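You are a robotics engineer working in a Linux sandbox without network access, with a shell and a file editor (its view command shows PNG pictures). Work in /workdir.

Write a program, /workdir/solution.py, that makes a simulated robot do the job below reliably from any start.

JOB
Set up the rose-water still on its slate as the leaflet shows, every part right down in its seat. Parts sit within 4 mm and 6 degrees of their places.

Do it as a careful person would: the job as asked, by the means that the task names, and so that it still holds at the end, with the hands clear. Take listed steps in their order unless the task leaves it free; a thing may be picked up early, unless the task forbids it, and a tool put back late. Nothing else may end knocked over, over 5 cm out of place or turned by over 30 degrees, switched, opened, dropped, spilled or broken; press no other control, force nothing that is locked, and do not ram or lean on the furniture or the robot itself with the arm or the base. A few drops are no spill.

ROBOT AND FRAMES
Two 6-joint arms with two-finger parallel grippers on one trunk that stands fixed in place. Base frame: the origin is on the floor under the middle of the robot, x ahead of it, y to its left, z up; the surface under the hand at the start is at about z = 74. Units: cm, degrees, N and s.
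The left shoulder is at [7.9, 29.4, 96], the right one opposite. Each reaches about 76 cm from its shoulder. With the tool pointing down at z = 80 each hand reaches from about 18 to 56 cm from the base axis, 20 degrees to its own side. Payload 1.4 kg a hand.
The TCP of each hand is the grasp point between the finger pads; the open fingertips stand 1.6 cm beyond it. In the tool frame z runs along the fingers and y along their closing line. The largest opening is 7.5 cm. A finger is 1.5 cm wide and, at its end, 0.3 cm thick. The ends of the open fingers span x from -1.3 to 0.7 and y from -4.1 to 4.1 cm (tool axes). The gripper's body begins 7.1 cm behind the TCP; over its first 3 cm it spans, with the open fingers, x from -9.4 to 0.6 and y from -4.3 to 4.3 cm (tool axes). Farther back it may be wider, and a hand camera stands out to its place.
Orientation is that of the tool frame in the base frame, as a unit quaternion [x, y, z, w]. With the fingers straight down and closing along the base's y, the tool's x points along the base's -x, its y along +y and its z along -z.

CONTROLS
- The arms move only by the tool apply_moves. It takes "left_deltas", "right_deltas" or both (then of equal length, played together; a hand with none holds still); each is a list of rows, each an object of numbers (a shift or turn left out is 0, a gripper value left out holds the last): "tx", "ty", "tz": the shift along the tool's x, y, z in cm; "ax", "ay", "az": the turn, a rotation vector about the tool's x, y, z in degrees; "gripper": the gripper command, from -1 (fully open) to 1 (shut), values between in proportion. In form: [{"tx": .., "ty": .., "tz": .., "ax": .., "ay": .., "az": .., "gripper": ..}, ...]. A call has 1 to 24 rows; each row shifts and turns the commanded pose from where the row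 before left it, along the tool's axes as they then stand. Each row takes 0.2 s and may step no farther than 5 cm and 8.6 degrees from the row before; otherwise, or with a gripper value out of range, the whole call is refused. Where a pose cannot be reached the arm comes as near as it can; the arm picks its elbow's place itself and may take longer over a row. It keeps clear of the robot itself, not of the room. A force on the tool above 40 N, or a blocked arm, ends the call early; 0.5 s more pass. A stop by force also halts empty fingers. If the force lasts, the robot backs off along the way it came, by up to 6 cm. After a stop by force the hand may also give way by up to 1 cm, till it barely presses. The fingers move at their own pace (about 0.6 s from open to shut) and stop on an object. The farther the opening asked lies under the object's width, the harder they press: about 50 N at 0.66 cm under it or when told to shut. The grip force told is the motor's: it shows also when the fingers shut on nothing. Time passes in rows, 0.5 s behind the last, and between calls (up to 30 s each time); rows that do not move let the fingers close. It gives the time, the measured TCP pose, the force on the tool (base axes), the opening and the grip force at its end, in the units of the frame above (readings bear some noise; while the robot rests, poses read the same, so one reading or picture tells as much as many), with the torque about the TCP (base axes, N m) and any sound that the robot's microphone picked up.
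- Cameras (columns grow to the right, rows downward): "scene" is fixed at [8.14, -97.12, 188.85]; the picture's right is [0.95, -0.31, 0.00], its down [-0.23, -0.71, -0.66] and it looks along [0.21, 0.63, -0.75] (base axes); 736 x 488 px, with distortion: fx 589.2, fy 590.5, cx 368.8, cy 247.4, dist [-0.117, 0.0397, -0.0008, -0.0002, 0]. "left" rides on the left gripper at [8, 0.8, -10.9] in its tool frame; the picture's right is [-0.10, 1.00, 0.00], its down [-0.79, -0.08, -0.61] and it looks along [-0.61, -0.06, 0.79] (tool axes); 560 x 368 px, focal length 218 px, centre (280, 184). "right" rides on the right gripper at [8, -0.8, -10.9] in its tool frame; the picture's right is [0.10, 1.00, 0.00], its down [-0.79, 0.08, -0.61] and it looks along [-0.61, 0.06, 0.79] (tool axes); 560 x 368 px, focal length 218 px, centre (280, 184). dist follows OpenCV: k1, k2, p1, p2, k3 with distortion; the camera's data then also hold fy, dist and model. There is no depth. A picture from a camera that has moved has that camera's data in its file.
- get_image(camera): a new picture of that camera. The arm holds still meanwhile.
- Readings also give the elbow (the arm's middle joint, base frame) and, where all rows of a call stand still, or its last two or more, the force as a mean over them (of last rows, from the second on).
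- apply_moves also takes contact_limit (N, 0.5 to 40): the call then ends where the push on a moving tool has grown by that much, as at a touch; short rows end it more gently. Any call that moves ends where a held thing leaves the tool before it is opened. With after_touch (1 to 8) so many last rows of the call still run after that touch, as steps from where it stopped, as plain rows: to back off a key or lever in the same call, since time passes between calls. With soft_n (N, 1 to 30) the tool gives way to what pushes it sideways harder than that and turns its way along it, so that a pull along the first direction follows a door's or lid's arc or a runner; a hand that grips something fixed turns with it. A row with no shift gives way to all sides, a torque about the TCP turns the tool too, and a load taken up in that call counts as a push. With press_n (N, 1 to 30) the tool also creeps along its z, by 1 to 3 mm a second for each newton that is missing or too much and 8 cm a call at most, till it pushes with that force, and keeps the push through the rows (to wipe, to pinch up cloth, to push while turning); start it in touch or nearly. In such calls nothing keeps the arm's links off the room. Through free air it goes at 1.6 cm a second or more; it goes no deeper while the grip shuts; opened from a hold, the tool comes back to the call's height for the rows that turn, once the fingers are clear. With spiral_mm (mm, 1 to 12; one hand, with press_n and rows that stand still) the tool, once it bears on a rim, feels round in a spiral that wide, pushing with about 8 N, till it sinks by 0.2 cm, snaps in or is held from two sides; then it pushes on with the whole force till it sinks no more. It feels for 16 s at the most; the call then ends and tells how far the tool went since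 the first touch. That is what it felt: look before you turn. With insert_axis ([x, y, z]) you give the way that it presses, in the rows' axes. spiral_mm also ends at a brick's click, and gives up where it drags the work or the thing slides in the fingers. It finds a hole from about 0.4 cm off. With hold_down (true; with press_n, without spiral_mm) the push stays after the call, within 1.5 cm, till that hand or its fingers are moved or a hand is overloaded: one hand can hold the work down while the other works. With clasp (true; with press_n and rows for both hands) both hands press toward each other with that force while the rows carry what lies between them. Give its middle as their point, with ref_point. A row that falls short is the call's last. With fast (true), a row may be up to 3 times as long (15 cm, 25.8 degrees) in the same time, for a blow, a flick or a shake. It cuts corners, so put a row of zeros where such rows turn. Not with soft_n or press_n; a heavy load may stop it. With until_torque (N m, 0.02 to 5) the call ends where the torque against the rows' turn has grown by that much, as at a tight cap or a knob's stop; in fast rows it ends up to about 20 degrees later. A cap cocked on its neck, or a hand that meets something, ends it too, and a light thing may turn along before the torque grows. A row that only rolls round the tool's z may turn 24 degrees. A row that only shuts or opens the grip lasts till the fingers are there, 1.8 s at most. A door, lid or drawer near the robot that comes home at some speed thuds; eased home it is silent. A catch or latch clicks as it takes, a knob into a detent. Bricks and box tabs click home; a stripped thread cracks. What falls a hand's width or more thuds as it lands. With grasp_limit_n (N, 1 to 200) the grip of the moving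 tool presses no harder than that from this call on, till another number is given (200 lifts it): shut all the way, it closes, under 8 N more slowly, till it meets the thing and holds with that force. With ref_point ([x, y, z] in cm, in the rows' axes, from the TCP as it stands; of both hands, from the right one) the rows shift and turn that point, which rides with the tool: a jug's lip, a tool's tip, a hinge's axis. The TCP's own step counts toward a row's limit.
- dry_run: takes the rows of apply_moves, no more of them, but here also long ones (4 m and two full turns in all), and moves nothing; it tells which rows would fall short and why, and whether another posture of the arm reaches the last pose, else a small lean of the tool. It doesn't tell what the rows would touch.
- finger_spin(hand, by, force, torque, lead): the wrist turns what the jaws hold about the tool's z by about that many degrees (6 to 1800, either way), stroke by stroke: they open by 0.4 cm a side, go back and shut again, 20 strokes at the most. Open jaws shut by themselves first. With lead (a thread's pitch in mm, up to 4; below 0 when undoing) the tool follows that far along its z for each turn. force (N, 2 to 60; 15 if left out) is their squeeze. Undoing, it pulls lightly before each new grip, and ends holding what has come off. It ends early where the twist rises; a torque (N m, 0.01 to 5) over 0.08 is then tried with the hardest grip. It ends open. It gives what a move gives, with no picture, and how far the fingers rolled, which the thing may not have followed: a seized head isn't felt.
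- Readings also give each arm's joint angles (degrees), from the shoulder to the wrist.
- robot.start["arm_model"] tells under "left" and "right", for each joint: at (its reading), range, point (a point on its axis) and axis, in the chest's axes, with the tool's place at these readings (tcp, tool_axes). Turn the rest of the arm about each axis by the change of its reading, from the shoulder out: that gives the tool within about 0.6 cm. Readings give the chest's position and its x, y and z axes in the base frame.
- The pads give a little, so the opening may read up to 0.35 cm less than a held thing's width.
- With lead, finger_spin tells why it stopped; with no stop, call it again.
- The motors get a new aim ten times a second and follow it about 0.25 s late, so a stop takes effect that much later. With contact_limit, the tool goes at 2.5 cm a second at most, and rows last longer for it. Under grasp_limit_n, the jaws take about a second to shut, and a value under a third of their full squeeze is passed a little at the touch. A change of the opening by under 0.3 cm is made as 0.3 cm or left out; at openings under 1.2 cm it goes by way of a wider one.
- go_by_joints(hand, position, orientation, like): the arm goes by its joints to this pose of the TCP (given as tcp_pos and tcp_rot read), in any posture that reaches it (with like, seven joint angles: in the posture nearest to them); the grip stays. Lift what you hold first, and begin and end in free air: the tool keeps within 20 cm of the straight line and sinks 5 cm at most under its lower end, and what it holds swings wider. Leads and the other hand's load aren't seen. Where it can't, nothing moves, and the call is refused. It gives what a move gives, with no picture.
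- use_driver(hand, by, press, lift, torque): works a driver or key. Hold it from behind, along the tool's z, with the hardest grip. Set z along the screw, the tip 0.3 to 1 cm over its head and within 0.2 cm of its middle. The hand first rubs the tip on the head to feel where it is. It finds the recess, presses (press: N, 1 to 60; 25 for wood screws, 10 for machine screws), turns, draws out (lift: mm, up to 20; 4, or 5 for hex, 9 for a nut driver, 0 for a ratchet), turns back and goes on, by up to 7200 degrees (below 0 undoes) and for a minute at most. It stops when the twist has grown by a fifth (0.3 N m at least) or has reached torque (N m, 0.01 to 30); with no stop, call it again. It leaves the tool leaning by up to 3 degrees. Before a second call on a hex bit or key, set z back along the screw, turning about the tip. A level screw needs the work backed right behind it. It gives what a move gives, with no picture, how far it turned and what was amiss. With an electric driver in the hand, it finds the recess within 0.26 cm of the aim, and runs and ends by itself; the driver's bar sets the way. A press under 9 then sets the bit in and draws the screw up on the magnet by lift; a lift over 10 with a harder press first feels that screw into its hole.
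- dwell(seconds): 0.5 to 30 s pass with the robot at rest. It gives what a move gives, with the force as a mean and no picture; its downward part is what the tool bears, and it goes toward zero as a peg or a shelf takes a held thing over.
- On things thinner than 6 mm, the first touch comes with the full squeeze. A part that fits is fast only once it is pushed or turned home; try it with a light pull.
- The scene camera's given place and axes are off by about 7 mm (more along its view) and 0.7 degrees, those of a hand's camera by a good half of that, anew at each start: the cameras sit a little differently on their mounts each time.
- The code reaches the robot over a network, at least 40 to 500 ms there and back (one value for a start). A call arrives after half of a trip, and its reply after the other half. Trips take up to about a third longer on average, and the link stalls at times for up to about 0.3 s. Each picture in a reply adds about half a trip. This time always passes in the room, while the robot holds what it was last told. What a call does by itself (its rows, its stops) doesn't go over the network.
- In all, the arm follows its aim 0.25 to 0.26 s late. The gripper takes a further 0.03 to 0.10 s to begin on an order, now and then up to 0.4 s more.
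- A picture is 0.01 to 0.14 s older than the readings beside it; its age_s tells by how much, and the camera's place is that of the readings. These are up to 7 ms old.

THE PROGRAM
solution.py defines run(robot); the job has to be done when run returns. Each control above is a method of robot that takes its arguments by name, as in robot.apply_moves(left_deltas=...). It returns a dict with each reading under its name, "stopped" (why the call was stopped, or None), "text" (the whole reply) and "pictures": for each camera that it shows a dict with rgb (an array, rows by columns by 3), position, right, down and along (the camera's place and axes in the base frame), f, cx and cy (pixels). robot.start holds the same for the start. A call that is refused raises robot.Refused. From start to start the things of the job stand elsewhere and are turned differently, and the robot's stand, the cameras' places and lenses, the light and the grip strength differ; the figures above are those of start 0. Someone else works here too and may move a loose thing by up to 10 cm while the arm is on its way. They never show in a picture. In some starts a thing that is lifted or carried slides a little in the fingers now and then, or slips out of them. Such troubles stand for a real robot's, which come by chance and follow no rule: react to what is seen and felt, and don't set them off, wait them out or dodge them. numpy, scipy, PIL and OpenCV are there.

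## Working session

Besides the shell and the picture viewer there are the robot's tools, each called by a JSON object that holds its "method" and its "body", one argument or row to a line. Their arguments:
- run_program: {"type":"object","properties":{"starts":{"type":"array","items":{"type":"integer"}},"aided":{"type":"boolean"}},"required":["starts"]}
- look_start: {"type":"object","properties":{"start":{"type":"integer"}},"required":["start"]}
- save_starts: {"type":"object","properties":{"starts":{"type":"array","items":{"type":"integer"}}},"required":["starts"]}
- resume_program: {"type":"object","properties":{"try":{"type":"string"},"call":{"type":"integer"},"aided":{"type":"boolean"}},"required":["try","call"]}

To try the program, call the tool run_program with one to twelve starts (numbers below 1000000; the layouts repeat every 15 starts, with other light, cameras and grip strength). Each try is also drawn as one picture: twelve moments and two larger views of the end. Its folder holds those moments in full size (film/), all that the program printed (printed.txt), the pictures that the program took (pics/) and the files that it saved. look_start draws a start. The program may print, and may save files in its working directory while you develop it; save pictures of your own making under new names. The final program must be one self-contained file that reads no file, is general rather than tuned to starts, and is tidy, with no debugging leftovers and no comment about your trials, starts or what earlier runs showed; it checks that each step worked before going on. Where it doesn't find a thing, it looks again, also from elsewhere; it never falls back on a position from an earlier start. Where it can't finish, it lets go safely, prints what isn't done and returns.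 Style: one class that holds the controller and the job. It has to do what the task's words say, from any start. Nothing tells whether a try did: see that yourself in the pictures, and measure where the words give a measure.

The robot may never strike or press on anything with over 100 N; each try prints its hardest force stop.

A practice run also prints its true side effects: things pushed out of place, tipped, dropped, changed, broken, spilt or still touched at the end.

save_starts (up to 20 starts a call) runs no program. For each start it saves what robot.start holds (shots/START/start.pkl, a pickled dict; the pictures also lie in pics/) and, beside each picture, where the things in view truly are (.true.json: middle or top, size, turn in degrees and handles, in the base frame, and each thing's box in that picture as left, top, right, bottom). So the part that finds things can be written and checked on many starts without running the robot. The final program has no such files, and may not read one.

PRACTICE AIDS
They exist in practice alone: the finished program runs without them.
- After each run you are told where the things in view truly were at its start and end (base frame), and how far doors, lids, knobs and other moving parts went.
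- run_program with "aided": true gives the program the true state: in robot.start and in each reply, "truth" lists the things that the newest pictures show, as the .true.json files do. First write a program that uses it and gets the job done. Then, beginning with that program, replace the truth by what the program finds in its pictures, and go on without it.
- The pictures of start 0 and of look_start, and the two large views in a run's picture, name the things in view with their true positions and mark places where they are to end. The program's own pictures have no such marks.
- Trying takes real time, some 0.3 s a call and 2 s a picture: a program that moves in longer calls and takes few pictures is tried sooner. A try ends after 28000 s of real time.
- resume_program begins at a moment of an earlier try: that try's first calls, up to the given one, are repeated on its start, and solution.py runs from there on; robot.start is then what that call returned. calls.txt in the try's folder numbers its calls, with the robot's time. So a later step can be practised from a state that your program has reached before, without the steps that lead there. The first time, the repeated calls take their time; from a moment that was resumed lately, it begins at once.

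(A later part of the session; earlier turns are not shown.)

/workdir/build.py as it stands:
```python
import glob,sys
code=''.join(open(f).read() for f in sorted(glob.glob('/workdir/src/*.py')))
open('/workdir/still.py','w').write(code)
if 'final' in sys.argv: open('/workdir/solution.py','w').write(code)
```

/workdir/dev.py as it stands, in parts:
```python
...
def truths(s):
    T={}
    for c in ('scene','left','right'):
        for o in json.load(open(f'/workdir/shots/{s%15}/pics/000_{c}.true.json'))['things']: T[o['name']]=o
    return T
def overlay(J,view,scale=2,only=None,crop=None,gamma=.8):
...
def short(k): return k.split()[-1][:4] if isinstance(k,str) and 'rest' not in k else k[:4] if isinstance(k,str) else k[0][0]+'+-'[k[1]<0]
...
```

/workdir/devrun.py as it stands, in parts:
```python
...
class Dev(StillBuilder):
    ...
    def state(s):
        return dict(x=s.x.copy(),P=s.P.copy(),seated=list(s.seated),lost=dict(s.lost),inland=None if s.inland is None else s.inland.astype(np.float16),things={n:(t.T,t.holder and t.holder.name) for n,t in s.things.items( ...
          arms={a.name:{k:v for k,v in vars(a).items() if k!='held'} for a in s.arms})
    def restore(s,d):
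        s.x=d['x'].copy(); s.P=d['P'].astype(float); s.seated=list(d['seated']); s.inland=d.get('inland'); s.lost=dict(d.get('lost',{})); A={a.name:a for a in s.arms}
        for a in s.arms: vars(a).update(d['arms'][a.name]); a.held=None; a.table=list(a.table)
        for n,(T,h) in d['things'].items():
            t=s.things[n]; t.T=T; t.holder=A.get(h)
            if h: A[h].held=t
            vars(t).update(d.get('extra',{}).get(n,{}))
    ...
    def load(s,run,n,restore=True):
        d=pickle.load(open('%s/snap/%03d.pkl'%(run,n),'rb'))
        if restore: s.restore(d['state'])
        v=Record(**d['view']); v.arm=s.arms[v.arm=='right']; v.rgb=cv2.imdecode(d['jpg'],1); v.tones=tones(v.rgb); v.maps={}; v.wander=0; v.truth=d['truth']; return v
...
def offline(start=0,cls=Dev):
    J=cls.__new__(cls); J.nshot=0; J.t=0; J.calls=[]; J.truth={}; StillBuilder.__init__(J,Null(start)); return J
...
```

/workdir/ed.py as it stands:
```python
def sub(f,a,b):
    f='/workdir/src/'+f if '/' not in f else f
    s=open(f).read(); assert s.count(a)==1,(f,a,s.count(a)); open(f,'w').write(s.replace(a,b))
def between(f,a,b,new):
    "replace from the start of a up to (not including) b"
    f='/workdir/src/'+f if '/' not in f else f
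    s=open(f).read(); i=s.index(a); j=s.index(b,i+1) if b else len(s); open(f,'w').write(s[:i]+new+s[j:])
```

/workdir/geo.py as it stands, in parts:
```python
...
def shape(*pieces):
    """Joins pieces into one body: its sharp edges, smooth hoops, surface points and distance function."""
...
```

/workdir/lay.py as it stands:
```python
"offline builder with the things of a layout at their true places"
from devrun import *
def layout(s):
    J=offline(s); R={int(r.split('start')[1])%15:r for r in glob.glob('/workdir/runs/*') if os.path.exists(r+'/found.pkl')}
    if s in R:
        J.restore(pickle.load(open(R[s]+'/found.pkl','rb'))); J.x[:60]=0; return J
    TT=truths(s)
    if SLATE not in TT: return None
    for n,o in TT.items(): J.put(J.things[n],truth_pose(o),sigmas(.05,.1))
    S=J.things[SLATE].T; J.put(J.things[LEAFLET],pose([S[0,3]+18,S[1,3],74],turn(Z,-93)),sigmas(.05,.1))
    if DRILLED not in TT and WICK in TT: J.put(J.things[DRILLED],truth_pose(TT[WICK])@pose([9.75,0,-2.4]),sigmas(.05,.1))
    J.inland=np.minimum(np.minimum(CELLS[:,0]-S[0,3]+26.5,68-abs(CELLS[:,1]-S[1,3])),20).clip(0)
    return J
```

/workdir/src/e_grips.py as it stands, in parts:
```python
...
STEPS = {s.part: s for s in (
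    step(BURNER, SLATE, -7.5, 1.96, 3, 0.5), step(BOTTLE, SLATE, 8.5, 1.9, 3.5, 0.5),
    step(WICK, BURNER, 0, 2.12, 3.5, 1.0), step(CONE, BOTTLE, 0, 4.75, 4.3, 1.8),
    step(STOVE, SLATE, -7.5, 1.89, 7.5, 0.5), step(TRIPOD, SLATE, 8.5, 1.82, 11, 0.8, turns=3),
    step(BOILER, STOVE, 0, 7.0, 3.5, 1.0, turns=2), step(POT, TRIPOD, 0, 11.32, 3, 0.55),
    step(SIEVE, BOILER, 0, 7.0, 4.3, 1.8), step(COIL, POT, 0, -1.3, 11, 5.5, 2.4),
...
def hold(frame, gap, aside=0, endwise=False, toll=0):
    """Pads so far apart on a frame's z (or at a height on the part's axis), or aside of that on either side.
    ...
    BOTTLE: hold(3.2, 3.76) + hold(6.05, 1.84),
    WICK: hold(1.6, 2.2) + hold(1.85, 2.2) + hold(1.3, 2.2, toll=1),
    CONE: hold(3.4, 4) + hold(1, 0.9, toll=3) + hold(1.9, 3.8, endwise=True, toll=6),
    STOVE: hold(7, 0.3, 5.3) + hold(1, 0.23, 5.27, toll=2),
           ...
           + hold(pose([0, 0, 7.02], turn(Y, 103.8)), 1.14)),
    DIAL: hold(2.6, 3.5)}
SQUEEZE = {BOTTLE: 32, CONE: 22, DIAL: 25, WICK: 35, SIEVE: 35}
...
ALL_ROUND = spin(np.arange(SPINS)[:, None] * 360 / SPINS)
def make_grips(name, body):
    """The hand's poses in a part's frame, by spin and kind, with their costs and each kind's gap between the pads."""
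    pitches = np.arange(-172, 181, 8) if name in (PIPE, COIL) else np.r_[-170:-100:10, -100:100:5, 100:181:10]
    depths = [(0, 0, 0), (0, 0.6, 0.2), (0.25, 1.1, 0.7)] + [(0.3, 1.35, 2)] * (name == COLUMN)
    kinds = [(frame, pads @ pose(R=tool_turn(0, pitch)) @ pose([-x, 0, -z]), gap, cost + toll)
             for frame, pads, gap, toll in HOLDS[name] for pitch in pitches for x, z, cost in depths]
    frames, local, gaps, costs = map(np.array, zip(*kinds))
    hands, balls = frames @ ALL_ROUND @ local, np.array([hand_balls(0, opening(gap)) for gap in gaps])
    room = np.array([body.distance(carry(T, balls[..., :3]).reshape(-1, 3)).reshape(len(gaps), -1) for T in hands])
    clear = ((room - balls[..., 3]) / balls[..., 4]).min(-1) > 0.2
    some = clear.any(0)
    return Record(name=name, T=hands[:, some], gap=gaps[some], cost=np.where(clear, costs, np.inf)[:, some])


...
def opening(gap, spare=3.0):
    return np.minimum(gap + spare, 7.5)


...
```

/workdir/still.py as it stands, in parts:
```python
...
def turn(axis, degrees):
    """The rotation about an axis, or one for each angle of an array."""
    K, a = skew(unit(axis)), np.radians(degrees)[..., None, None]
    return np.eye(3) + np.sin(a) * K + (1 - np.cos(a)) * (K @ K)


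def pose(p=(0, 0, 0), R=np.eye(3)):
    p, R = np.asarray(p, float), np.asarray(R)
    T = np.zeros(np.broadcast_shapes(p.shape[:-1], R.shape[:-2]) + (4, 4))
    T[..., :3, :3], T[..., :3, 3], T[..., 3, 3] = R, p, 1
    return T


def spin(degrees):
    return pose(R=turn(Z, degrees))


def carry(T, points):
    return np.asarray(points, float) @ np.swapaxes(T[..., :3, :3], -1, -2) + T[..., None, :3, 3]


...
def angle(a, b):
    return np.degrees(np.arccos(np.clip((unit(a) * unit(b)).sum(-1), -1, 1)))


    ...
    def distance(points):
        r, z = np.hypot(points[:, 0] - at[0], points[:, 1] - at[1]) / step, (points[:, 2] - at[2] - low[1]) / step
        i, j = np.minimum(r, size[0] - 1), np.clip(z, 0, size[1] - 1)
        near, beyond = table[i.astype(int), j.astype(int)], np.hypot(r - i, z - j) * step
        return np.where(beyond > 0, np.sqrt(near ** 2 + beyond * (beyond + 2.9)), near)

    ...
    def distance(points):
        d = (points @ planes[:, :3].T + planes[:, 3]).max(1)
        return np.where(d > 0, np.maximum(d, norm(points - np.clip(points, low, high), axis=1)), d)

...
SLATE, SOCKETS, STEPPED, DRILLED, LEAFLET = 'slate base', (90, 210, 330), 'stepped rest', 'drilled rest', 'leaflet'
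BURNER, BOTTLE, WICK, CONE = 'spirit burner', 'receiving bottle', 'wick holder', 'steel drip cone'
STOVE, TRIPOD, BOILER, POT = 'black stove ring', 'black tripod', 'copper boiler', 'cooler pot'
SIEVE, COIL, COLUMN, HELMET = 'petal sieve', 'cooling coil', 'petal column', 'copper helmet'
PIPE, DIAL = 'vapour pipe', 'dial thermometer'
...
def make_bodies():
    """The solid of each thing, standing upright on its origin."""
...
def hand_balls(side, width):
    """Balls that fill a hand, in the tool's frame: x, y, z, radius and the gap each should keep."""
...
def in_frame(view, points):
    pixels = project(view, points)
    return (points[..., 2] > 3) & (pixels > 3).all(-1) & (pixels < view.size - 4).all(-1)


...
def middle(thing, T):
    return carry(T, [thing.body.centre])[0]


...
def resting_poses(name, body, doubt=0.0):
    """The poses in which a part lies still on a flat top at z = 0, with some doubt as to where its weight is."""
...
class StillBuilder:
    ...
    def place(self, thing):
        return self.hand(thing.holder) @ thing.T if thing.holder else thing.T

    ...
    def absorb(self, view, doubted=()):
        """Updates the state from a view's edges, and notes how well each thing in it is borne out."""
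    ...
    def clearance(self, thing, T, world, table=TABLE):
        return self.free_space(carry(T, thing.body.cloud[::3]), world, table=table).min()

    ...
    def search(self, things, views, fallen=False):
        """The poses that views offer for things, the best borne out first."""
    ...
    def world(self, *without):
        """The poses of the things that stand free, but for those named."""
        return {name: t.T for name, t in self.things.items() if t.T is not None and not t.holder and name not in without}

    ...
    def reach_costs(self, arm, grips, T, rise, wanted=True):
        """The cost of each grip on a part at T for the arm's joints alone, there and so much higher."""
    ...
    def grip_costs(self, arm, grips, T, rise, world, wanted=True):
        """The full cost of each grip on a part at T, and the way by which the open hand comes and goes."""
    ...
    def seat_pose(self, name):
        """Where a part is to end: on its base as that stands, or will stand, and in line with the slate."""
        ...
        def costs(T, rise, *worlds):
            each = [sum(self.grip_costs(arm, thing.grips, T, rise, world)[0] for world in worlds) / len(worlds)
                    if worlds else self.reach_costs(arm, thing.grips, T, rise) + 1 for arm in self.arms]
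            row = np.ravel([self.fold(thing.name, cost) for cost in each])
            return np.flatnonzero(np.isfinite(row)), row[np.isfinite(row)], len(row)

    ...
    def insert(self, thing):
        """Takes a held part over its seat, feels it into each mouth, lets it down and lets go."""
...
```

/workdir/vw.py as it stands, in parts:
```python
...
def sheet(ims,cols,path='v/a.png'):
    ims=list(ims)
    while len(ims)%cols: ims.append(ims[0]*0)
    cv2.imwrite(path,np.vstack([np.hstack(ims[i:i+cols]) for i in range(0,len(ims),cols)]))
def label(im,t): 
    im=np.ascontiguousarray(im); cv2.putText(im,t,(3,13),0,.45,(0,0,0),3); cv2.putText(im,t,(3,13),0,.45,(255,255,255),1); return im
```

```bash
cd /workdir && cat > t36.py <<'EOF'
"first-grip feasibility of parts toppled at home: sigma parts..."
from lay import *
cv2.setNumThreads(1)
W={s:layout(s) for s in (1,2,3,5,8,11,13)}; S={s:J.state() for s,J in W.items()}
sig=float(sys.argv[1])
for name in STEPS:
    if short(name) not in [a.split(':')[0] for a in sys.argv[2:]]: continue
    print(short(name),'homes',[(s,*J.things[name].T[:2,3].round().astype(int).tolist()) for s,J in W.items() if J.things[name].T is not None])
    for R in resting_poses(name,W[2].things[name].body):
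        tilt=int(round(angle(R[:3,2],Z)))
        if R[2,2]>.99 or short(name) not in sys.argv[2:] and '%s:%d'%(short(name),tilt) not in sys.argv[2:]: continue
        rng=np.random.default_rng(tilt); bad=[]; n=0; costs=[]
        for s,J in W.items():
            J.restore(S[s]); th=J.things[name]; J.x[:60]=0
            if th.T is None: continue
            home=th.T[:3,3]
            for m in list(STEPS)[:list(STEPS).index(name)]: J.things[m].T=J.seat_pose(m); J.seated.append(m)
            for k in range(6):
                while 1:
                    T=pose(np.r_[home[:2]+rng.normal(size=2)*sig,TABLE])@spin(rng.uniform(0,360))@pose(-middle(th,R)*[1,1,0])@R
                    if J.clearance(th,T,J.world(name),0)>.1: break
                th.T=T; n+=1
                c=min(J.grip_costs(arm,th.grips,T,4,J.world())[0].min() for arm in J.arms); costs.append(c)
                if np.isinf(c):
                    m=middle(th,T); arm=min(J.arms,key=lambda a:norm(a.root-m)); v=m-arm.root
                    bad.append('r%.0f h%d c%.1f n%d'%(norm(v[:2]),(np.degrees(np.arctan2(T[1,2],T[0,2])-np.arctan2(v[1],v[0]))+180)%360-180,J.clearance(th,T,J.world(name),0),np.isfinite(J.reach_costs(arm,th.grips,T,4)).sum()))
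        print(' ',tilt,'ok %d/%d'%(n-len(bad),n),'median %.1f'%np.median(costs),' | '.join(bad[:12]),flush=True)
EOF
export OMP_NUM_THREADS=1 OPENBLAS_NUM_THREADS=1; (timeout 500 python3 t36.py 2.5 cone ther > o1.txt 2>&1 & timeout 500 python3 t36.py 2.5 hold coil:89 > o2.txt 2>&1; wait); cat o1.txt o2.txt
```

```text
cone homes [(1, 69, -25), (2, 74, -26), (3, 70, -22), (5, 54, -29), (11, 62, -40), (13, 36, -16)]
  63 ok 22/36 median 2.7 r66 h61 c0.5 n1 | r64 h54 c1.2 n7 | r70 h169 c4.6 n20 | r64 h-86 c2.2 n0 | r64 h-50 c2.9 n8 | r68 h94 c4.1 n0 | r72 h-60 c0.3 n0 | r67 h68 c1.5 n0 | r66 h-100 c1.7 n0 | r68 h13 c5.9 n8 | r65 h114 c2.5 n0 | r66 h-121 c3.3 n0
  180 ok 33/36 median 2.6 r70 h-165 c7.5 n6 | r68 h-36 c2.4 n23 | r68 h72 c5.1 n24
ther homes [(1, 68, -17), (2, 63, -50), (3, 36, -20), (5, 69, -32), (8, 49, -10), (11, 70, -23), (13, 38, -32)]
  51 ok 29/42 median 1.6 r62 h135 c0.8 n49 | r65 h129 c2.1 n3 | r60 h131 c0.2 n71 | r64 h-105 c1.3 n0 | r66 h11 c2.4 n12 | r61 h17 c0.2 n33 | r58 h145 c0.5 n59 | r64 h119 c2.5 n0 | r63 h64 c2.8 n7 | r65 h-67 c4.2 n3 | r62 h-69 c0.1 n25 | r65 h119 c2.5 n0
  180 ok 0/42 median inf r64 h-171 c1.7 n0 | r65 h179 c1.3 n0 | r66 h-66 c1.3 n0 | r66 h100 c1.0 n0 | r65 h-71 c0.3 n0 | r69 h-172 c0.4 n0 | r58 h44 c1.0 n10 | r57 h30 c0.8 n5 | r58 h92 c1.3 n7 | r60 h105 c1.1 n1 | r59 h-13 c0.4 n3 | r57 h-165 c2.1 n10
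hold homes [(1, 62, -17), (2, 67, -33), (3, 62, -13), (5, 61, -32), (11, 62, -12), (13, 60, -16)]
  66 ok 5/36 median inf r63 h-86 c1.9 n0 | r55 h-179 c0.2 n110 | r53 h51 c0.4 n104 | r52 h65 c0.5 n287 | r56 h-36 c0.3 n66 | r60 h-145 c0.7 n74 | r60 h-96 c0.8 n19 | r65 h6 c0.8 n25 | r69 h-122 c1.4 n0 | r65 h78 c1.3 n0 | r52 h14 c0.7 n97 | r61 h121 c1.1 n117
  126 ok 6/36 median inf r57 h44 c0.3 n29 | r62 h-96 c0.8 n1 | r59 h-42 c0.2 n23 | r62 h114 c0.8 n33 | r57 h-42 c0.4 n30 | r60 h-46 c0.5 n21 | r68 h-121 c2.2 n0 | r62 h-85 c0.2 n0 | r63 h-40 c0.9 n13 | r56 h19 c0.2 n32 | r64 h-111 c2.3 n0 | r63 h170 c1.1 n32
coil homes [(1, 68, -36), (2, 59, -61), (3, 67, -43), (5, 72, -41), (8, 60, -48), (11, 70, -10), (13, 77, -27)]
  89 ok 41/42 median 1.4 r66 h-142 c0.6 n202
```

```bash
cd /workdir && cat > /tmp/e2.py <<'EOF'
import sys; sys.path.insert(0,'/workdir')
from ed import *
sub('e_grips.py',"    WICK: hold(1.6, 2.2) + hold(1.85, 2.2) + hold(1.3, 2.2, toll=1),","    WICK: hold(1.6, 2.2) + hold(1.85, 2.2) + hold(1.3, 2.2, toll=1) + hold(0.5, 1.3, toll=3),")
sub('e_grips.py',"hold(1.9, 3.8, endwise=True, toll=6),","hold(3.5, 0.15, 1.94, toll=4) + hold(1.9, 3.8, endwise=True, toll=6),")
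sub('e_grips.py',"    DIAL: hold(2.6, 3.5)}","    DIAL: hold(2.6, 3.5) + hold(2.3, 3.5, toll=1) + hold(2.6, 1, 1.2, endwise=True, toll=4) + hold(1, 0.4, toll=4)}")
sub('e_grips.py',"[(0.3, 1.35, 2)] * (name == COLUMN)","[(0.3, 1.35, 2)] * (name in (COLUMN, CONE, DIAL, WICK))")
between('e_grips.py',"    hands, balls = frames @ ALL_ROUND","    some = clear.any(0)",'''    hands, clear = frames @ ALL_ROUND @ local, True
    for widths, least in ((opening(gaps), 0.2), (gaps, -0.7)):
        balls = np.array([hand_balls(0, width) for width in widths])
        room = np.array([body.distance(carry(T, balls[..., :3]).reshape(-1, 3)).reshape(len(gaps), -1) for T in hands])
        clear &= ((room - balls[..., 3]) / balls[..., 4]).min(-1) > least
''')
EOF
python3 /tmp/e2.py && python3 build.py && python3 - <<'EOF'
from lay import *
J=layout(2)
for n in STEPS:
    g=J.things[n].grips; print(short(n),g.T.shape[1],{float(k):int(np.isfinite(g.cost[0,g.gap==k]).sum()) for k in np.unique(g.gap)})
EOF
export OMP_NUM_THREADS=1 OPENBLAS_NUM_THREADS=1; (timeout 500 python3 t36.py 2.5 cone ther > o1.txt 2>&1 & timeout 500 python3 t36.py 2.5 hold  > o2.txt 2>&1; wait); cat o1.txt o2.txt | grep -v homes
```

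```text
burn 168 {5.4: 168}
bott 258 {1.84: 90, 3.76: 168}
hold 743 {1.3: 71, 2.2: 672}
cone 632 {0.15: 94, 0.9: 90, 3.8: 224, 4.0: 224}
ring 114 {0.23: 38, 0.3: 76}
trip 128 {1.8: 115}
boil 87 {5.9: 82}
pot 72 {0.22: 72}
siev 285 {1.2: 117, 5.2: 168}
coil 154 {0.86: 63, 1.9: 82}
colu 1426 {0.25: 82, 5.74: 448, 5.8: 448, 5.94: 224, 6.1: 224}
helm 147 {1.9: 88, 5.9: 59}
pipe 352 {1.14: 164, 1.3: 98}
ther 740 {0.4: 72, 1.0: 220, 3.5: 448}
  63 ok 31/36 median 2.7 r66 h61 c0.5 n7 | r64 h54 c1.2 n20 | r72 h-60 c0.3 n0 | r67 h68 c1.5 n8 | r68 h13 c5.9 n19
  180 ok 34/36 median 2.7 r70 h-165 c7.5 n12 | r68 h72 c5.1 n35
  51 ok 34/42 median 1.6 r62 h135 c0.8 n165 | r65 h129 c2.1 n26 | r60 h131 c0.2 n241 | r64 h-105 c1.3 n0 | r61 h17 c0.2 n1195 | r58 h145 c0.5 n191 | r62 h-69 c0.1 n90 | r65 h119 c2.5 n26
  180 ok 39/42 median 2.5 r69 h-172 c0.4 n13 | r71 h43 c9.5 n0 | r67 h-5 c5.5 n30
  66 ok 9/36 median inf r63 h-86 c1.9 n0 | r55 h-179 c0.2 n237 | r53 h51 c0.4 n231 | r52 h65 c0.5 n548 | r56 h-36 c0.3 n146 | r60 h-145 c0.7 n156 | r65 h6 c0.8 n55 | r69 h-122 c1.4 n0 | r65 h78 c1.3 n0 | r52 h14 c0.7 n209 | r62 h-144 c0.1 n131 | r55 h34 c0.3 n161
  126 ok 16/36 median inf r62 h-96 c0.8 n68 | r59 h-42 c0.2 n190 | r62 h114 c0.8 n132 | r57 h-42 c0.4 n213 | r68 h-121 c2.2 n27 | r64 h-111 c2.3 n45 | r63 h170 c1.1 n151 | r65 h113 c0.8 n45 | r64 h31 c0.2 n110 | r59 h-178 c1.0 n225 | r50 h158 c0.2 n331 | r62 h36 c0.2 n145
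```

```bash
cd /workdir && python3 - <<'EOF'
from lay import *
B=make_bodies()
for n in (WICK,CONE,DIAL,SIEVE,COLUMN,HELMET):
    for tip in (25,45,65,90):
        u=turn(X,tip)@Y; c=B[n].cloud; e=c@u; a,b=c[e.argmin()],c[e.argmax()]; m=(a+b)/2
        v=turn(X,tip)@Z
        print(short(n),tip,'gap %.2f'%np.ptp(e),'mid y %.2f z %.2f'%(m[1],m[2]),'side offset %.2f'%((b-a)@v))
EOF
```

```text
hold 25 gap 2.37 mid y 0.22 z 0.93 side offset 0.94
hold 45 gap 2.74 mid y -0.16 z 1.45 side offset 1.36
hold 65 gap 3.04 mid y -0.16 z 1.45 side offset 0.34
hold 90 gap 2.90 mid y -0.30 z 1.45 side offset -0.71
cone 25 gap 3.96 mid y 0.00 z 3.40 side offset -0.97
cone 45 gap 4.42 mid y 0.78 z 1.90 side offset 0.96
cone 65 gap 4.48 mid y 0.78 z 1.90 side offset -0.61
cone 90 gap 3.80 mid y -0.15 z 1.90 side offset -0.59
ther 25 gap 3.57 mid y 0.00 z 2.58 side offset -0.62
ther 45 gap 3.39 mid y 0.82 z 1.57 side offset 0.78
ther 65 gap 3.46 mid y 0.82 z 1.57 side offset -0.43
ther 90 gap 3.00 mid y 0.02 z 1.60 side offset -0.24
siev 25 gap 4.82 mid y 0.00 z 0.12 side offset -1.97
siev 45 gap 4.19 mid y -1.04 z 1.40 side offset -0.23
siev 65 gap 3.86 mid y -1.04 z 1.40 side offset -1.64
siev 90 gap 2.80 mid y -1.26 z 1.40 side offset -2.68
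colu 25 gap 7.56 mid y -0.04 z 3.30 side offset 1.99
colu 45 gap 8.04 mid y 0.18 z 2.90 side offset 0.16
colu 65 gap 7.61 mid y 0.18 z 2.90 side offset -2.60
colu 90 gap 5.80 mid y -1.22 z 2.90 side offset -2.77
helm 25 gap 6.89 mid y 0.19 z 2.00 side offset -0.56
helm 45 gap 7.32 mid y -0.83 z 3.40 side offset 2.30
helm 65 gap 7.66 mid y -0.83 z 3.40 side offset -0.34
helm 90 gap 6.80 mid y -1.24 z 3.40 side offset -2.71
```

```bash
cd /workdir && cat > /tmp/e3.py <<'EOF'
import sys; sys.path.insert(0,'/workdir')
from ed import *
between('e_grips.py','def hold(','SQUEEZE =','''def hold(frame, gap, aside=0, slant=0, toll=0):
    """Pads so far apart on a frame's z (or at a height on the part's axis) or aside of it, with the hand either way round.

    They close across that line or at a slant to it. A makeshift hold has a toll.
    """
    frame = pose(frame * Z) if np.isscalar(frame) else frame
    return [(frame, pose(y * Y, turn(X, a)), gap, toll) for y, a in sorted({(aside, slant), (-aside, -slant)})]


HOLDS = {
    BURNER: hold(1.7, 5.4),
    BOTTLE: hold(3.2, 3.76) + hold(6.05, 1.84),
    WICK: (hold(1.6, 2.2) + hold(1.85, 2.2) + hold(1.3, 2.2, toll=1) + hold(0.5, 1.3, toll=3)
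           + hold(1.45, 3, -0.16, 65, toll=5)),
    CONE: hold(3.4, 4) + hold(1, 0.9, toll=3) + hold(3.5, 0.15, 1.94, toll=4) + hold(1.9, 4.5, 0.78, 60, toll=5),
    STOVE: hold(7, 0.3, 5.3) + hold(1, 0.23, 5.27, toll=2),
    TRIPOD: hold(11.1, 1.8, 4.3),
    BOILER: hold(8.2, 5.9),
    POT: hold(6.6, 0.22, 4.05),
    SIEVE: hold(2.25, 1.2) + hold(0.12, 5.2, toll=4),
    COIL: hold(10.8, 1.9) + hold(1.3, 0.86),
    COLUMN: (hold(3.5, 5.74) + hold(5, 5.74) + hold(5.6, 5.94) + hold(0.9, 6.1, toll=3) + hold(4.9, 0.25, 2.8, toll=4)
             + hold(2.9, 5.8, 2.4, 90, toll=4)),
    HELMET: hold(6.1, 1.9) + hold(0.6, 5.9, toll=6),
    PIPE: (hold(pose([-8, 0, 9.3]), 1.3) + hold(pose([8, 0, 2.7]), 1.14)
           + hold(pose([0, 0, 7.02], turn(Y, 103.8)), 1.14)),
    DIAL: (hold(2.6, 3.5) + hold(2.3, 3.5, toll=1) + hold(1, 0.4, toll=4) + hold(2.6, 1, 1.2, 90, toll=4)
           + hold(1.57, 3.45, 0.82, 58, toll=5))}
''')
EOF
python3 /tmp/e3.py && python3 build.py
export OMP_NUM_THREADS=1 OPENBLAS_NUM_THREADS=1; (timeout 500 python3 t36.py 2.5 cone:63 ther:51 > o1.txt 2>&1 & timeout 500 python3 t36.py 2.5 hold  > o2.txt 2>&1; wait); cat o1.txt o2.txt | grep -v homes; grep -n "cone\|SEARCH\|GIVEUP" runs/020_start23/log.txt | head -20; python3 - <<'EOF'
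from lay import *
T=truths(8); print(T.keys()); 
for k in (CONE,DRILLED,DIAL,WICK,COIL):
    print(T.get(k))
J=layout(8); print(J.things[DRILLED].T, J.things[CONE].T)
EOF
```

```text
  63 ok 31/36 median 2.7 r66 h61 c0.5 n25 | r64 h54 c1.2 n47 | r72 h-60 c0.3 n0 | r67 h68 c1.5 n29 | r68 h13 c5.9 n19
  51 ok 33/42 median 1.6 r62 h135 c0.8 n165 | r65 h129 c2.1 n26 | r60 h131 c0.2 n240 | r64 h-105 c1.3 n89 | r61 h17 c0.2 n924 | r58 h145 c0.5 n191 | r64 h119 c2.5 n37 | r62 h-69 c0.1 n322 | r65 h119 c2.5 n13
  66 ok 19/36 median 9.6 r55 h-179 c0.2 n260 | r56 h-36 c0.3 n706 | r60 h-145 c0.7 n249 | r65 h6 c0.8 n62 | r69 h-122 c1.4 n15 | r52 h14 c0.7 n1216 | r62 h-144 c0.1 n190 | r61 h-142 c0.1 n206 | r50 h-151 c0.6 n1030 | r62 h27 c0.6 n133 | r50 h-22 c0.6 n1351 | r65 h73 c1.2 n111
  126 ok 16/36 median inf r62 h-96 c0.8 n80 | r59 h-42 c0.2 n194 | r62 h114 c0.8 n146 | r57 h-42 c0.4 n223 | r68 h-121 c2.2 n32 | r64 h-111 c2.3 n55 | r63 h170 c1.1 n151 | r65 h113 c0.8 n55 | r64 h31 c0.2 n110 | r59 h-178 c1.0 n234 | r50 h158 c0.2 n436 | r62 h36 c0.2 n145
1:SEARCH None False  ['copper boiler', 'cooler pot', 'drilled rest', 'stepped rest', 'vapour pipe', 'copper helmet', 'petal column', 'cooling coil', 'spirit burner', 'petal sieve', 'receiving bottle', 'dial thermometer', 'steel drip cone', 'wick holder']
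2:SEARCH None False  ['vapour pipe', 'copper helmet', 'petal column', 'cooling coil', 'spirit burner', 'petal sieve', 'receiving bottle', 'dial thermometer', 'steel drip cone', 'wick holder']
3:SEARCH None False  ['petal sieve', 'dial thermometer', 'steel drip cone', 'wick holder']
4:SEARCH None False  ['steel drip cone']
5:SEARCH None False  ['steel drip cone']
9:SEARCH [ 49.59 -69.62  74.44] True [('cone', [58.2, -66.5, 74.6], 62, 0.31, 0.1, False), ('cone', [64.4, -66.8, 74.3], 62, 0.3, 0.13, False), ('cone', [52.2, -67.5, 74.3], 62, 0.29, 0.12, False), ('cone', [60.6, -66.7, 74.4], 62, 0.28, 0.11, False), ('cone', [41.4, -67.2, 74.5], 62, 0.28, 0.11, False), ('cone', [35.9, -66.9, 74.4], 62, 0.27, 0.11, False)] ['steel drip cone']
10:SEARCH None True [('cone', [55.2, -65.4, 74.3], 62, 0.29, 0.1, False), ('cone', [61.5, -66.7, 74.4], 62, 0.28, 0.09, False), ('cone', [73.9, -68.2, 74.4], 63, 0.28, 0.11, False), ('cone', [65.2, -65.8, 74.4], 62, 0.26, 0.12, False), ('cone', [69.3, -65.7, 74.3], 62, 0.26, 0.11, False), ('cone', [49.6, -66.8, 74.4], 62, 0.26, 0.11, False)] ['steel drip cone']
12:SEARCH [ 61.51 -66.71  74.41] True [('cone', [49.7, -67.4, 74.3], 62, 0.32, 0.12, False), ('cone', [60.9, -67.3, 74.3], 62, 0.31, 0.09, False), ('cone', [71.8, -67.1, 74.5], 62, 0.29, 0.09, False), ('cone', [63.2, -66.3, 74.4], 62, 0.28, 0.06, False), ('cone', [53.9, -69.4, 74.4], 62, 0.26, 0.11, False), ('cone', [73.3, -69.3, 74.3], 62, 0.24, 0.09, False)] ['steel drip cone']
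13:SEARCH None True [('cone', [61.1, -65.4, 74.3], 62, 0.3, 0.12, False), ('cone', [69.5, -65.6, 74.2], 63, 0.29, 0.11, False), ('cone', [51.4, -65.3, 74.2], 62, 0.27, 0.12, False), ('cone', [65.8, -65.4, 74.2], 62, 0.26, 0.15, False), ('cone', [73.7, -67.8, 74.4], 62, 0.26, 0.12, False), ('cone', [56.0, -65.5, 74.4], 62, 0.25, 0.12, False)] ['steel drip cone']
15:SEARCH [ 72. -30.  74.] True [('cone', [77.7, -39.4, 77.6], 179, 0.24, 0.09, False), ('cone', [78.3, -37.7, 74.3], 62, 0.24, 0.14, False), ('cone', [76.3, -39.6, 74.3], 62, 0.23, 0.08, False), ('cone', [80.0, -39.0, 74.2], 62, 0.19, 0.12, False), ('cone', [77.1, -40.0, 73.9], 0, 0.19, 0.1, False), ('cone', [78.6, -42.3, 74.4], 62, 0.16, 0.14, False)] ['steel drip cone']
16:SEARCH None True [('cone', [62.2, -65.8, 74.4], 62, 0.3, 0.12, False), ('cone', [69.7, -65.7, 74.3], 62, 0.28, 0.11, False), ('cone', [54.2, -65.2, 74.3], 62, 0.27, 0.1, False), ('cone', [50.0, -67.0, 74.4], 62, 0.26, 0.12, False), ('cone', [65.1, -65.5, 74.2], 62, 0.26, 0.15, False), ('cone', [73.0, -68.6, 74.4], 62, 0.26, 0.11, False)] ['steel drip cone']
19:SEARCH [72. 30. 74.] True [('cone', [80.3, 18.6, 74.4], 62, 0.12, 0.13, False), ('cone', [79.0, 24.4, 77.9], 179, 0.11, -0.08, False), ('cone', [68.2, 14.9, 74.3], 62, 0.11, 0.15, False), ('cone', [80.3, 18.5, 74.4], 62, 0.11, 0.13, False), ('cone', [77.9, 15.9, 73.9], 0, 0.1, 0.25, False), ('cone', [81.3, 34.5, 74.4], 62, 0.1, 0.09, False)] ['steel drip cone']
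20:SEARCH None True [('cone', [61.1, -65.3, 74.3], 62, 0.3, 0.13, False), ('cone', [70.1, -65.6, 74.3], 63, 0.29, 0.1, False), ('cone', [51.5, -65.0, 74.3], 62, 0.27, 0.12, False), ('cone', [65.4, -65.6, 74.3], 63, 0.26, 0.11, False), ('cone', [55.1, -65.9, 74.5], 62, 0.25, 0.16, False), ('cone', [76.4, -65.4, 74.2], 62, 0.25, 0.08, False)] ['steel drip cone']
23:SEARCH [72.  0. 74.] True [('cone', [70.2, 18.3, 74.5], 62, 0.13, 0.08, False), ('cone', [67.6, 8.3, 74.3], 62, 0.12, 0.16, False), ('cone', [68.4, 1.8, 74.3], 62, 0.11, 0.11, False), ('cone', [65.4, 16.1, 74.4], 63, 0.1, 0.11, False), ('cone', [82.0, 8.2, 74.6], 62, 0.1, 0.11, False), ('cone', [68.2, -8.0, 74.4], 62, 0.1, 0.16, False)] ['steel drip cone']
24:SEARCH None True [('cone', [71.1, -66.0, 74.4], 62, 0.27, 0.14, False), ('cone', [60.9, -65.6, 74.3], 62, 0.27, 0.12, False), ('cone', [50.9, -65.2, 74.3], 61, 0.26, 0.13, False), ('cone', [65.7, -66.0, 74.3], 62, 0.25, 0.13, False), ('cone', [55.1, -66.0, 74.5], 62, 0.25, 0.15, False), ('cone', [76.6, -41.6, 73.8], 0, 0.23, 0.14, False)] ['steel drip cone']
26:SEARCH [ 72. -55.  74.] True [('cone', [72.0, -67.3, 74.4], 62, 0.29, 0.08, False), ('cone', [72.8, -67.3, 74.4], 62, 0.28, 0.1, False), ('cone', [79.6, -67.3, 74.4], 62, 0.24, 0.08, False), ('cone', [76.0, -40.9, 74.3], 62, 0.18, 0.1, False), ('cone', [69.6, -67.5, 77.8], 179, 0.16, 0.02, False), ('cone', [78.8, -41.8, 74.3], 63, 0.16, 0.09, False)] ['steel drip cone']
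27:SEARCH None True [('cone', [69.4, -67.1, 74.4], 62, 0.28, 0.11, False), ('cone', [61.5, -66.7, 74.4], 62, 0.27, 0.11, False), ('cone', [51.6, -65.6, 74.3], 62, 0.27, 0.11, False), ('cone', [65.0, -65.5, 74.4], 62, 0.26, 0.11, False), ('cone', [72.7, -68.4, 74.3], 62, 0.26, 0.11, False), ('cone', [55.0, -65.9, 74.5], 62, 0.24, 0.15, False)] ['steel drip cone']
29:SEARCH [72. 55. 74.] True [('cone', [79.1, 67.6, 74.5], 62, 0.27, 0.08, False), ('cone', [70.0, 67.5, 74.4], 62, 0.23, 0.08, False), ('cone', [75.7, 67.5, 74.4], 62, 0.22, 0.09, False), ('cone', [71.1, 68.9, 74.4], 62, 0.19, 0.09, False), ('cone', [69.3, 69.4, 77.9], 179, 0.17, 0.0, False), ('cone', [76.1, 69.5, 77.8], 179, 0.15, 0.01, False)] ['steel drip cone']
30:SEARCH None True [('cone', [69.4, -65.4, 74.2], 62, 0.28, 0.14, False), ('cone', [60.9, -65.4, 74.2], 62, 0.27, 0.12, False), ('cone', [51.1, -64.9, 74.3], 62, 0.27, 0.13, False), ('cone', [65.1, -65.6, 74.4], 62, 0.26, 0.13, False), ('cone', [55.5, -66.1, 74.3], 62, 0.24, 0.1, False), ('cone', [72.8, -68.6, 74.4], 62, 0.24, 0.11, False)] ['steel drip cone']
34:SEARCH [ 45. -30.  74.] True [('cone', [35.8, -34.6, 74.5], 62, 0.28, 0.13, False), ('cone', [35.2, -30.8, 74.4], 62, 0.27, 0.14, False), ('cone', [35.1, -38.6, 74.4], 62, 0.22, 0.09, False), ('cone', [34.9, -24.3, 74.4], 62, 0.22, 0.06, False), ('cone', [35.8, -20.5, 74.4], 62, 0.21, 0.09, False), ('cone', [35.8, -40.9, 74.4], 62, 0.17, 0.09, False)] ['steel drip cone']
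dict_keys(['spirit burner', 'wick holder', 'black stove ring', 'copper boiler', 'petal sieve', 'petal column', 'copper helmet', 'receiving bottle', 'steel drip cone', 'black tripod', 'cooler pot', 'cooling coil', 'vapour pipe', 'dial thermometer', 'stepped rest', 'slate base'])
{'name': 'steel drip cone', 'centre': [76.1, -39.6, 75.3], 'size': [4.0, 4.0, 3.8], 'yaw': 71.0, 'tilt': 62, 'foot_top_z': [71.9, 78.6], 'box': [275, 251, 285, 261]}
None
{'name': 'dial thermometer', 'centre': [48.5, -10.5, 75.5], 'size': [3.5, 3.5, 3.1], 'yaw': 76.0, 'tilt': 0, 'foot_top_z': [74.0, 77.1], 'box': [422, 187, 442, 202]}
{'name': 'wick holder', 'centre': [73.6, -22.6, 77.9], 'size': [2.2, 2.2, 2.9], 'yaw': -101.0, 'tilt': 0, 'foot_top_z': [76.4, 79.3]}
{'name': 'cooling coil', 'centre': [59.0, -48.0, 79.9], 'size': [7.4, 7.4, 11.8], 'yaw': -100.0, 'tilt': 0, 'foot_top_z': [74.0, 85.8], 'box': [236, 203, 270, 248]}
[[  0.18  -0.98   0.01  72.46]
 [  0.98   0.18   0.   -32.11]
 [ -0.01   0.01   1.    74.03]
 [  0.     0.     0.     1.  ]] None
```

```bash
cd /workdir && cat t28.py vw.py | head -60; ls runs/020_start23/snap | wc -l
```

```text
"crops round a point in all views of a range: run a b x y z span"
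from devrun import *
J=offline(0); run='runs/'+sys.argv[1].replace('_','_start'); a,b=map(int,sys.argv[2:4]); c=np.array(list(map(float,sys.argv[4:7]))); ims=[]
for n in range(a,b+1):
    v=J.load(run,n,restore=False); J.restore(pickle.load(open(run+'/snap/%03d.pkl'%(b+1),'rb'))['state']); J.stage(v)
    if in_frame(v,carry(inv(v.T),[c]))[0]: ims.append(vw.label(overlay(J,v,260,only=[],crop=(c,float(sys.argv[7]))),'%d %s d%d'%(n,v.arm.name[0],norm(v.T[:3,3]-c))))
vw.sheet(ims[:18],6)
from kin import *
import pickle
def virt(c,target,span,n=360,interp=cv2.INTER_CUBIC):
    "upright virtual view centred on target; span in cm at the target's distance"
    p=np.array(c['position']); a=np.array(target)-p; D=np.linalg.norm(a); a/=D
    r=unit(np.cross(a,[0,0,1])); d=np.cross(a,r)
    u,v=np.meshgrid(*[(np.arange(n)-n/2+.5)*span/n]*2)
    m=proj(c,p+D*a+u[...,None]*r+v[...,None]*d).reshape(n,n,2).astype(np.float32)
    im=cv2.remap(np.ascontiguousarray(c['rgb'][...,::-1]),m[...,0],m[...,1],interp)
    return im,dict(position=p,right=r,down=d,along=a,f=D*n/span,cx=n/2-.5,cy=n/2-.5)
def sheet(ims,cols,path='v/a.png'):
    ims=list(ims)
    while len(ims)%cols: ims.append(ims[0]*0)
    cv2.imwrite(path,np.vstack([np.hstack(ims[i:i+cols]) for i in range(0,len(ims),cols)]))
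def label(im,t): 
    im=np.ascontiguousarray(im); cv2.putText(im,t,(3,13),0,.45,(0,0,0),3); cv2.putText(im,t,(3,13),0,.45,(255,255,255),1); return im
74
```

```bash
cd /workdir && python3 t28.py 020_23 1 60 76.1 -39.6 75.3 22 2>&1 | tail -3
```

```text
(no output)
```

View /workdir/v/a.png

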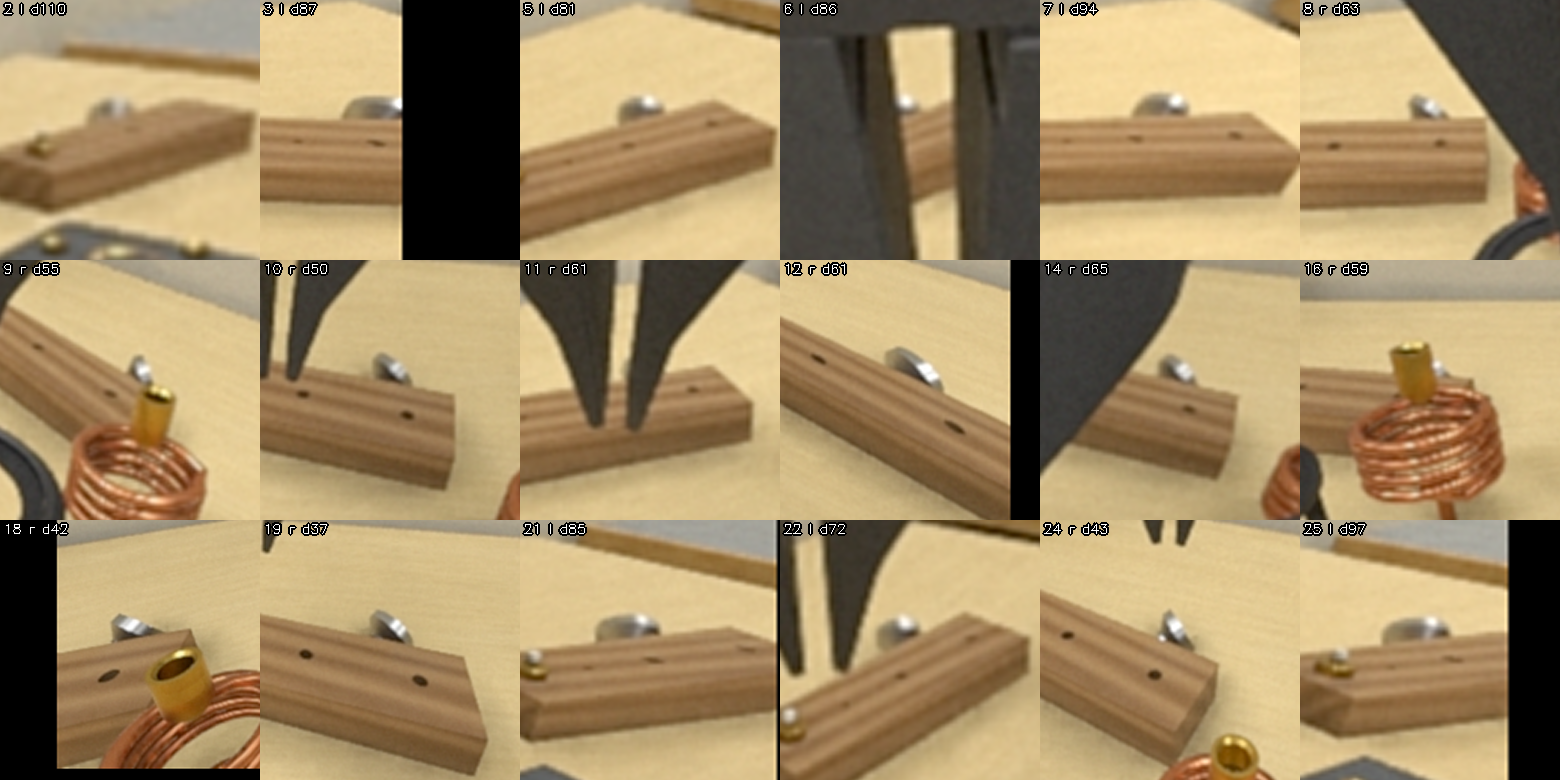

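```bash
cd /workdir && cat > /tmp/t.py <<'EOF'
import sys; sys.path.insert(0,'/workdir')
from lay import *
J=offline(8); run='runs/020_start23'
V=[J.load(run,n,restore=False) for n in list(range(1,15))+[16,17,18,19,24]]
J.restore(pickle.load(open(run+'/snap/026.pkl','rb'))['state'])
for v in V: J.absorb(v)
th=J.things[CONE]; th.T=None
t=time.time(); O=J.search([th],V,True)
for o in O[:6]: print(o.place.round(1),o.T[:3,2].round(2),'%.2f %.2f'%(o.merit,o.rating),'%.2f'%J.clearance(th,o.T,J.world()))
print(time.time()-t, J.things[DRILLED].T[:3,3], J.things[SLATE].T[:3,3])
o=O[0]; th.T=o.T; pickle.dump(J.state(),open('/tmp/l8.pkl','wb'))
ims=[vw.label(overlay(J,v,260,only=[CONE,DRILLED],crop=(o.place,12)),'%d'%v.n if hasattr(v,'n') else '') for v in V[-10:] if in_frame(v,carry(inv(v.T),[o.place]))[0]]
vw.sheet(ims,5)
EOF
python3 /tmp/t.py
```

```text
[ 65.6 -12.4  76.4] [ 0.19 -0.23 -0.95] 0.35 0.18 -0.68
[ 77.  -41.   75.8] [-0.  0.  1.] 0.20 0.21 -0.10
[53.5 14.2 76. ] [ 0.87 -0.44 -0.25] 0.32 0.14 -0.69
[53.6 13.5 75.3] [ 0.15 -0.88  0.46] 0.24 0.16 -0.70
[65.5 -6.2 76.2] [-0.79 -0.6   0.1 ] 0.33 0.12 -0.68
[ 64.9 -12.4  76.5] [ 0.46 -0.   -0.89] 0.38 0.10 -0.69
7.084458112716675 [ 72.44 -31.78  74.01] [60.23  0.47 73.98]
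```

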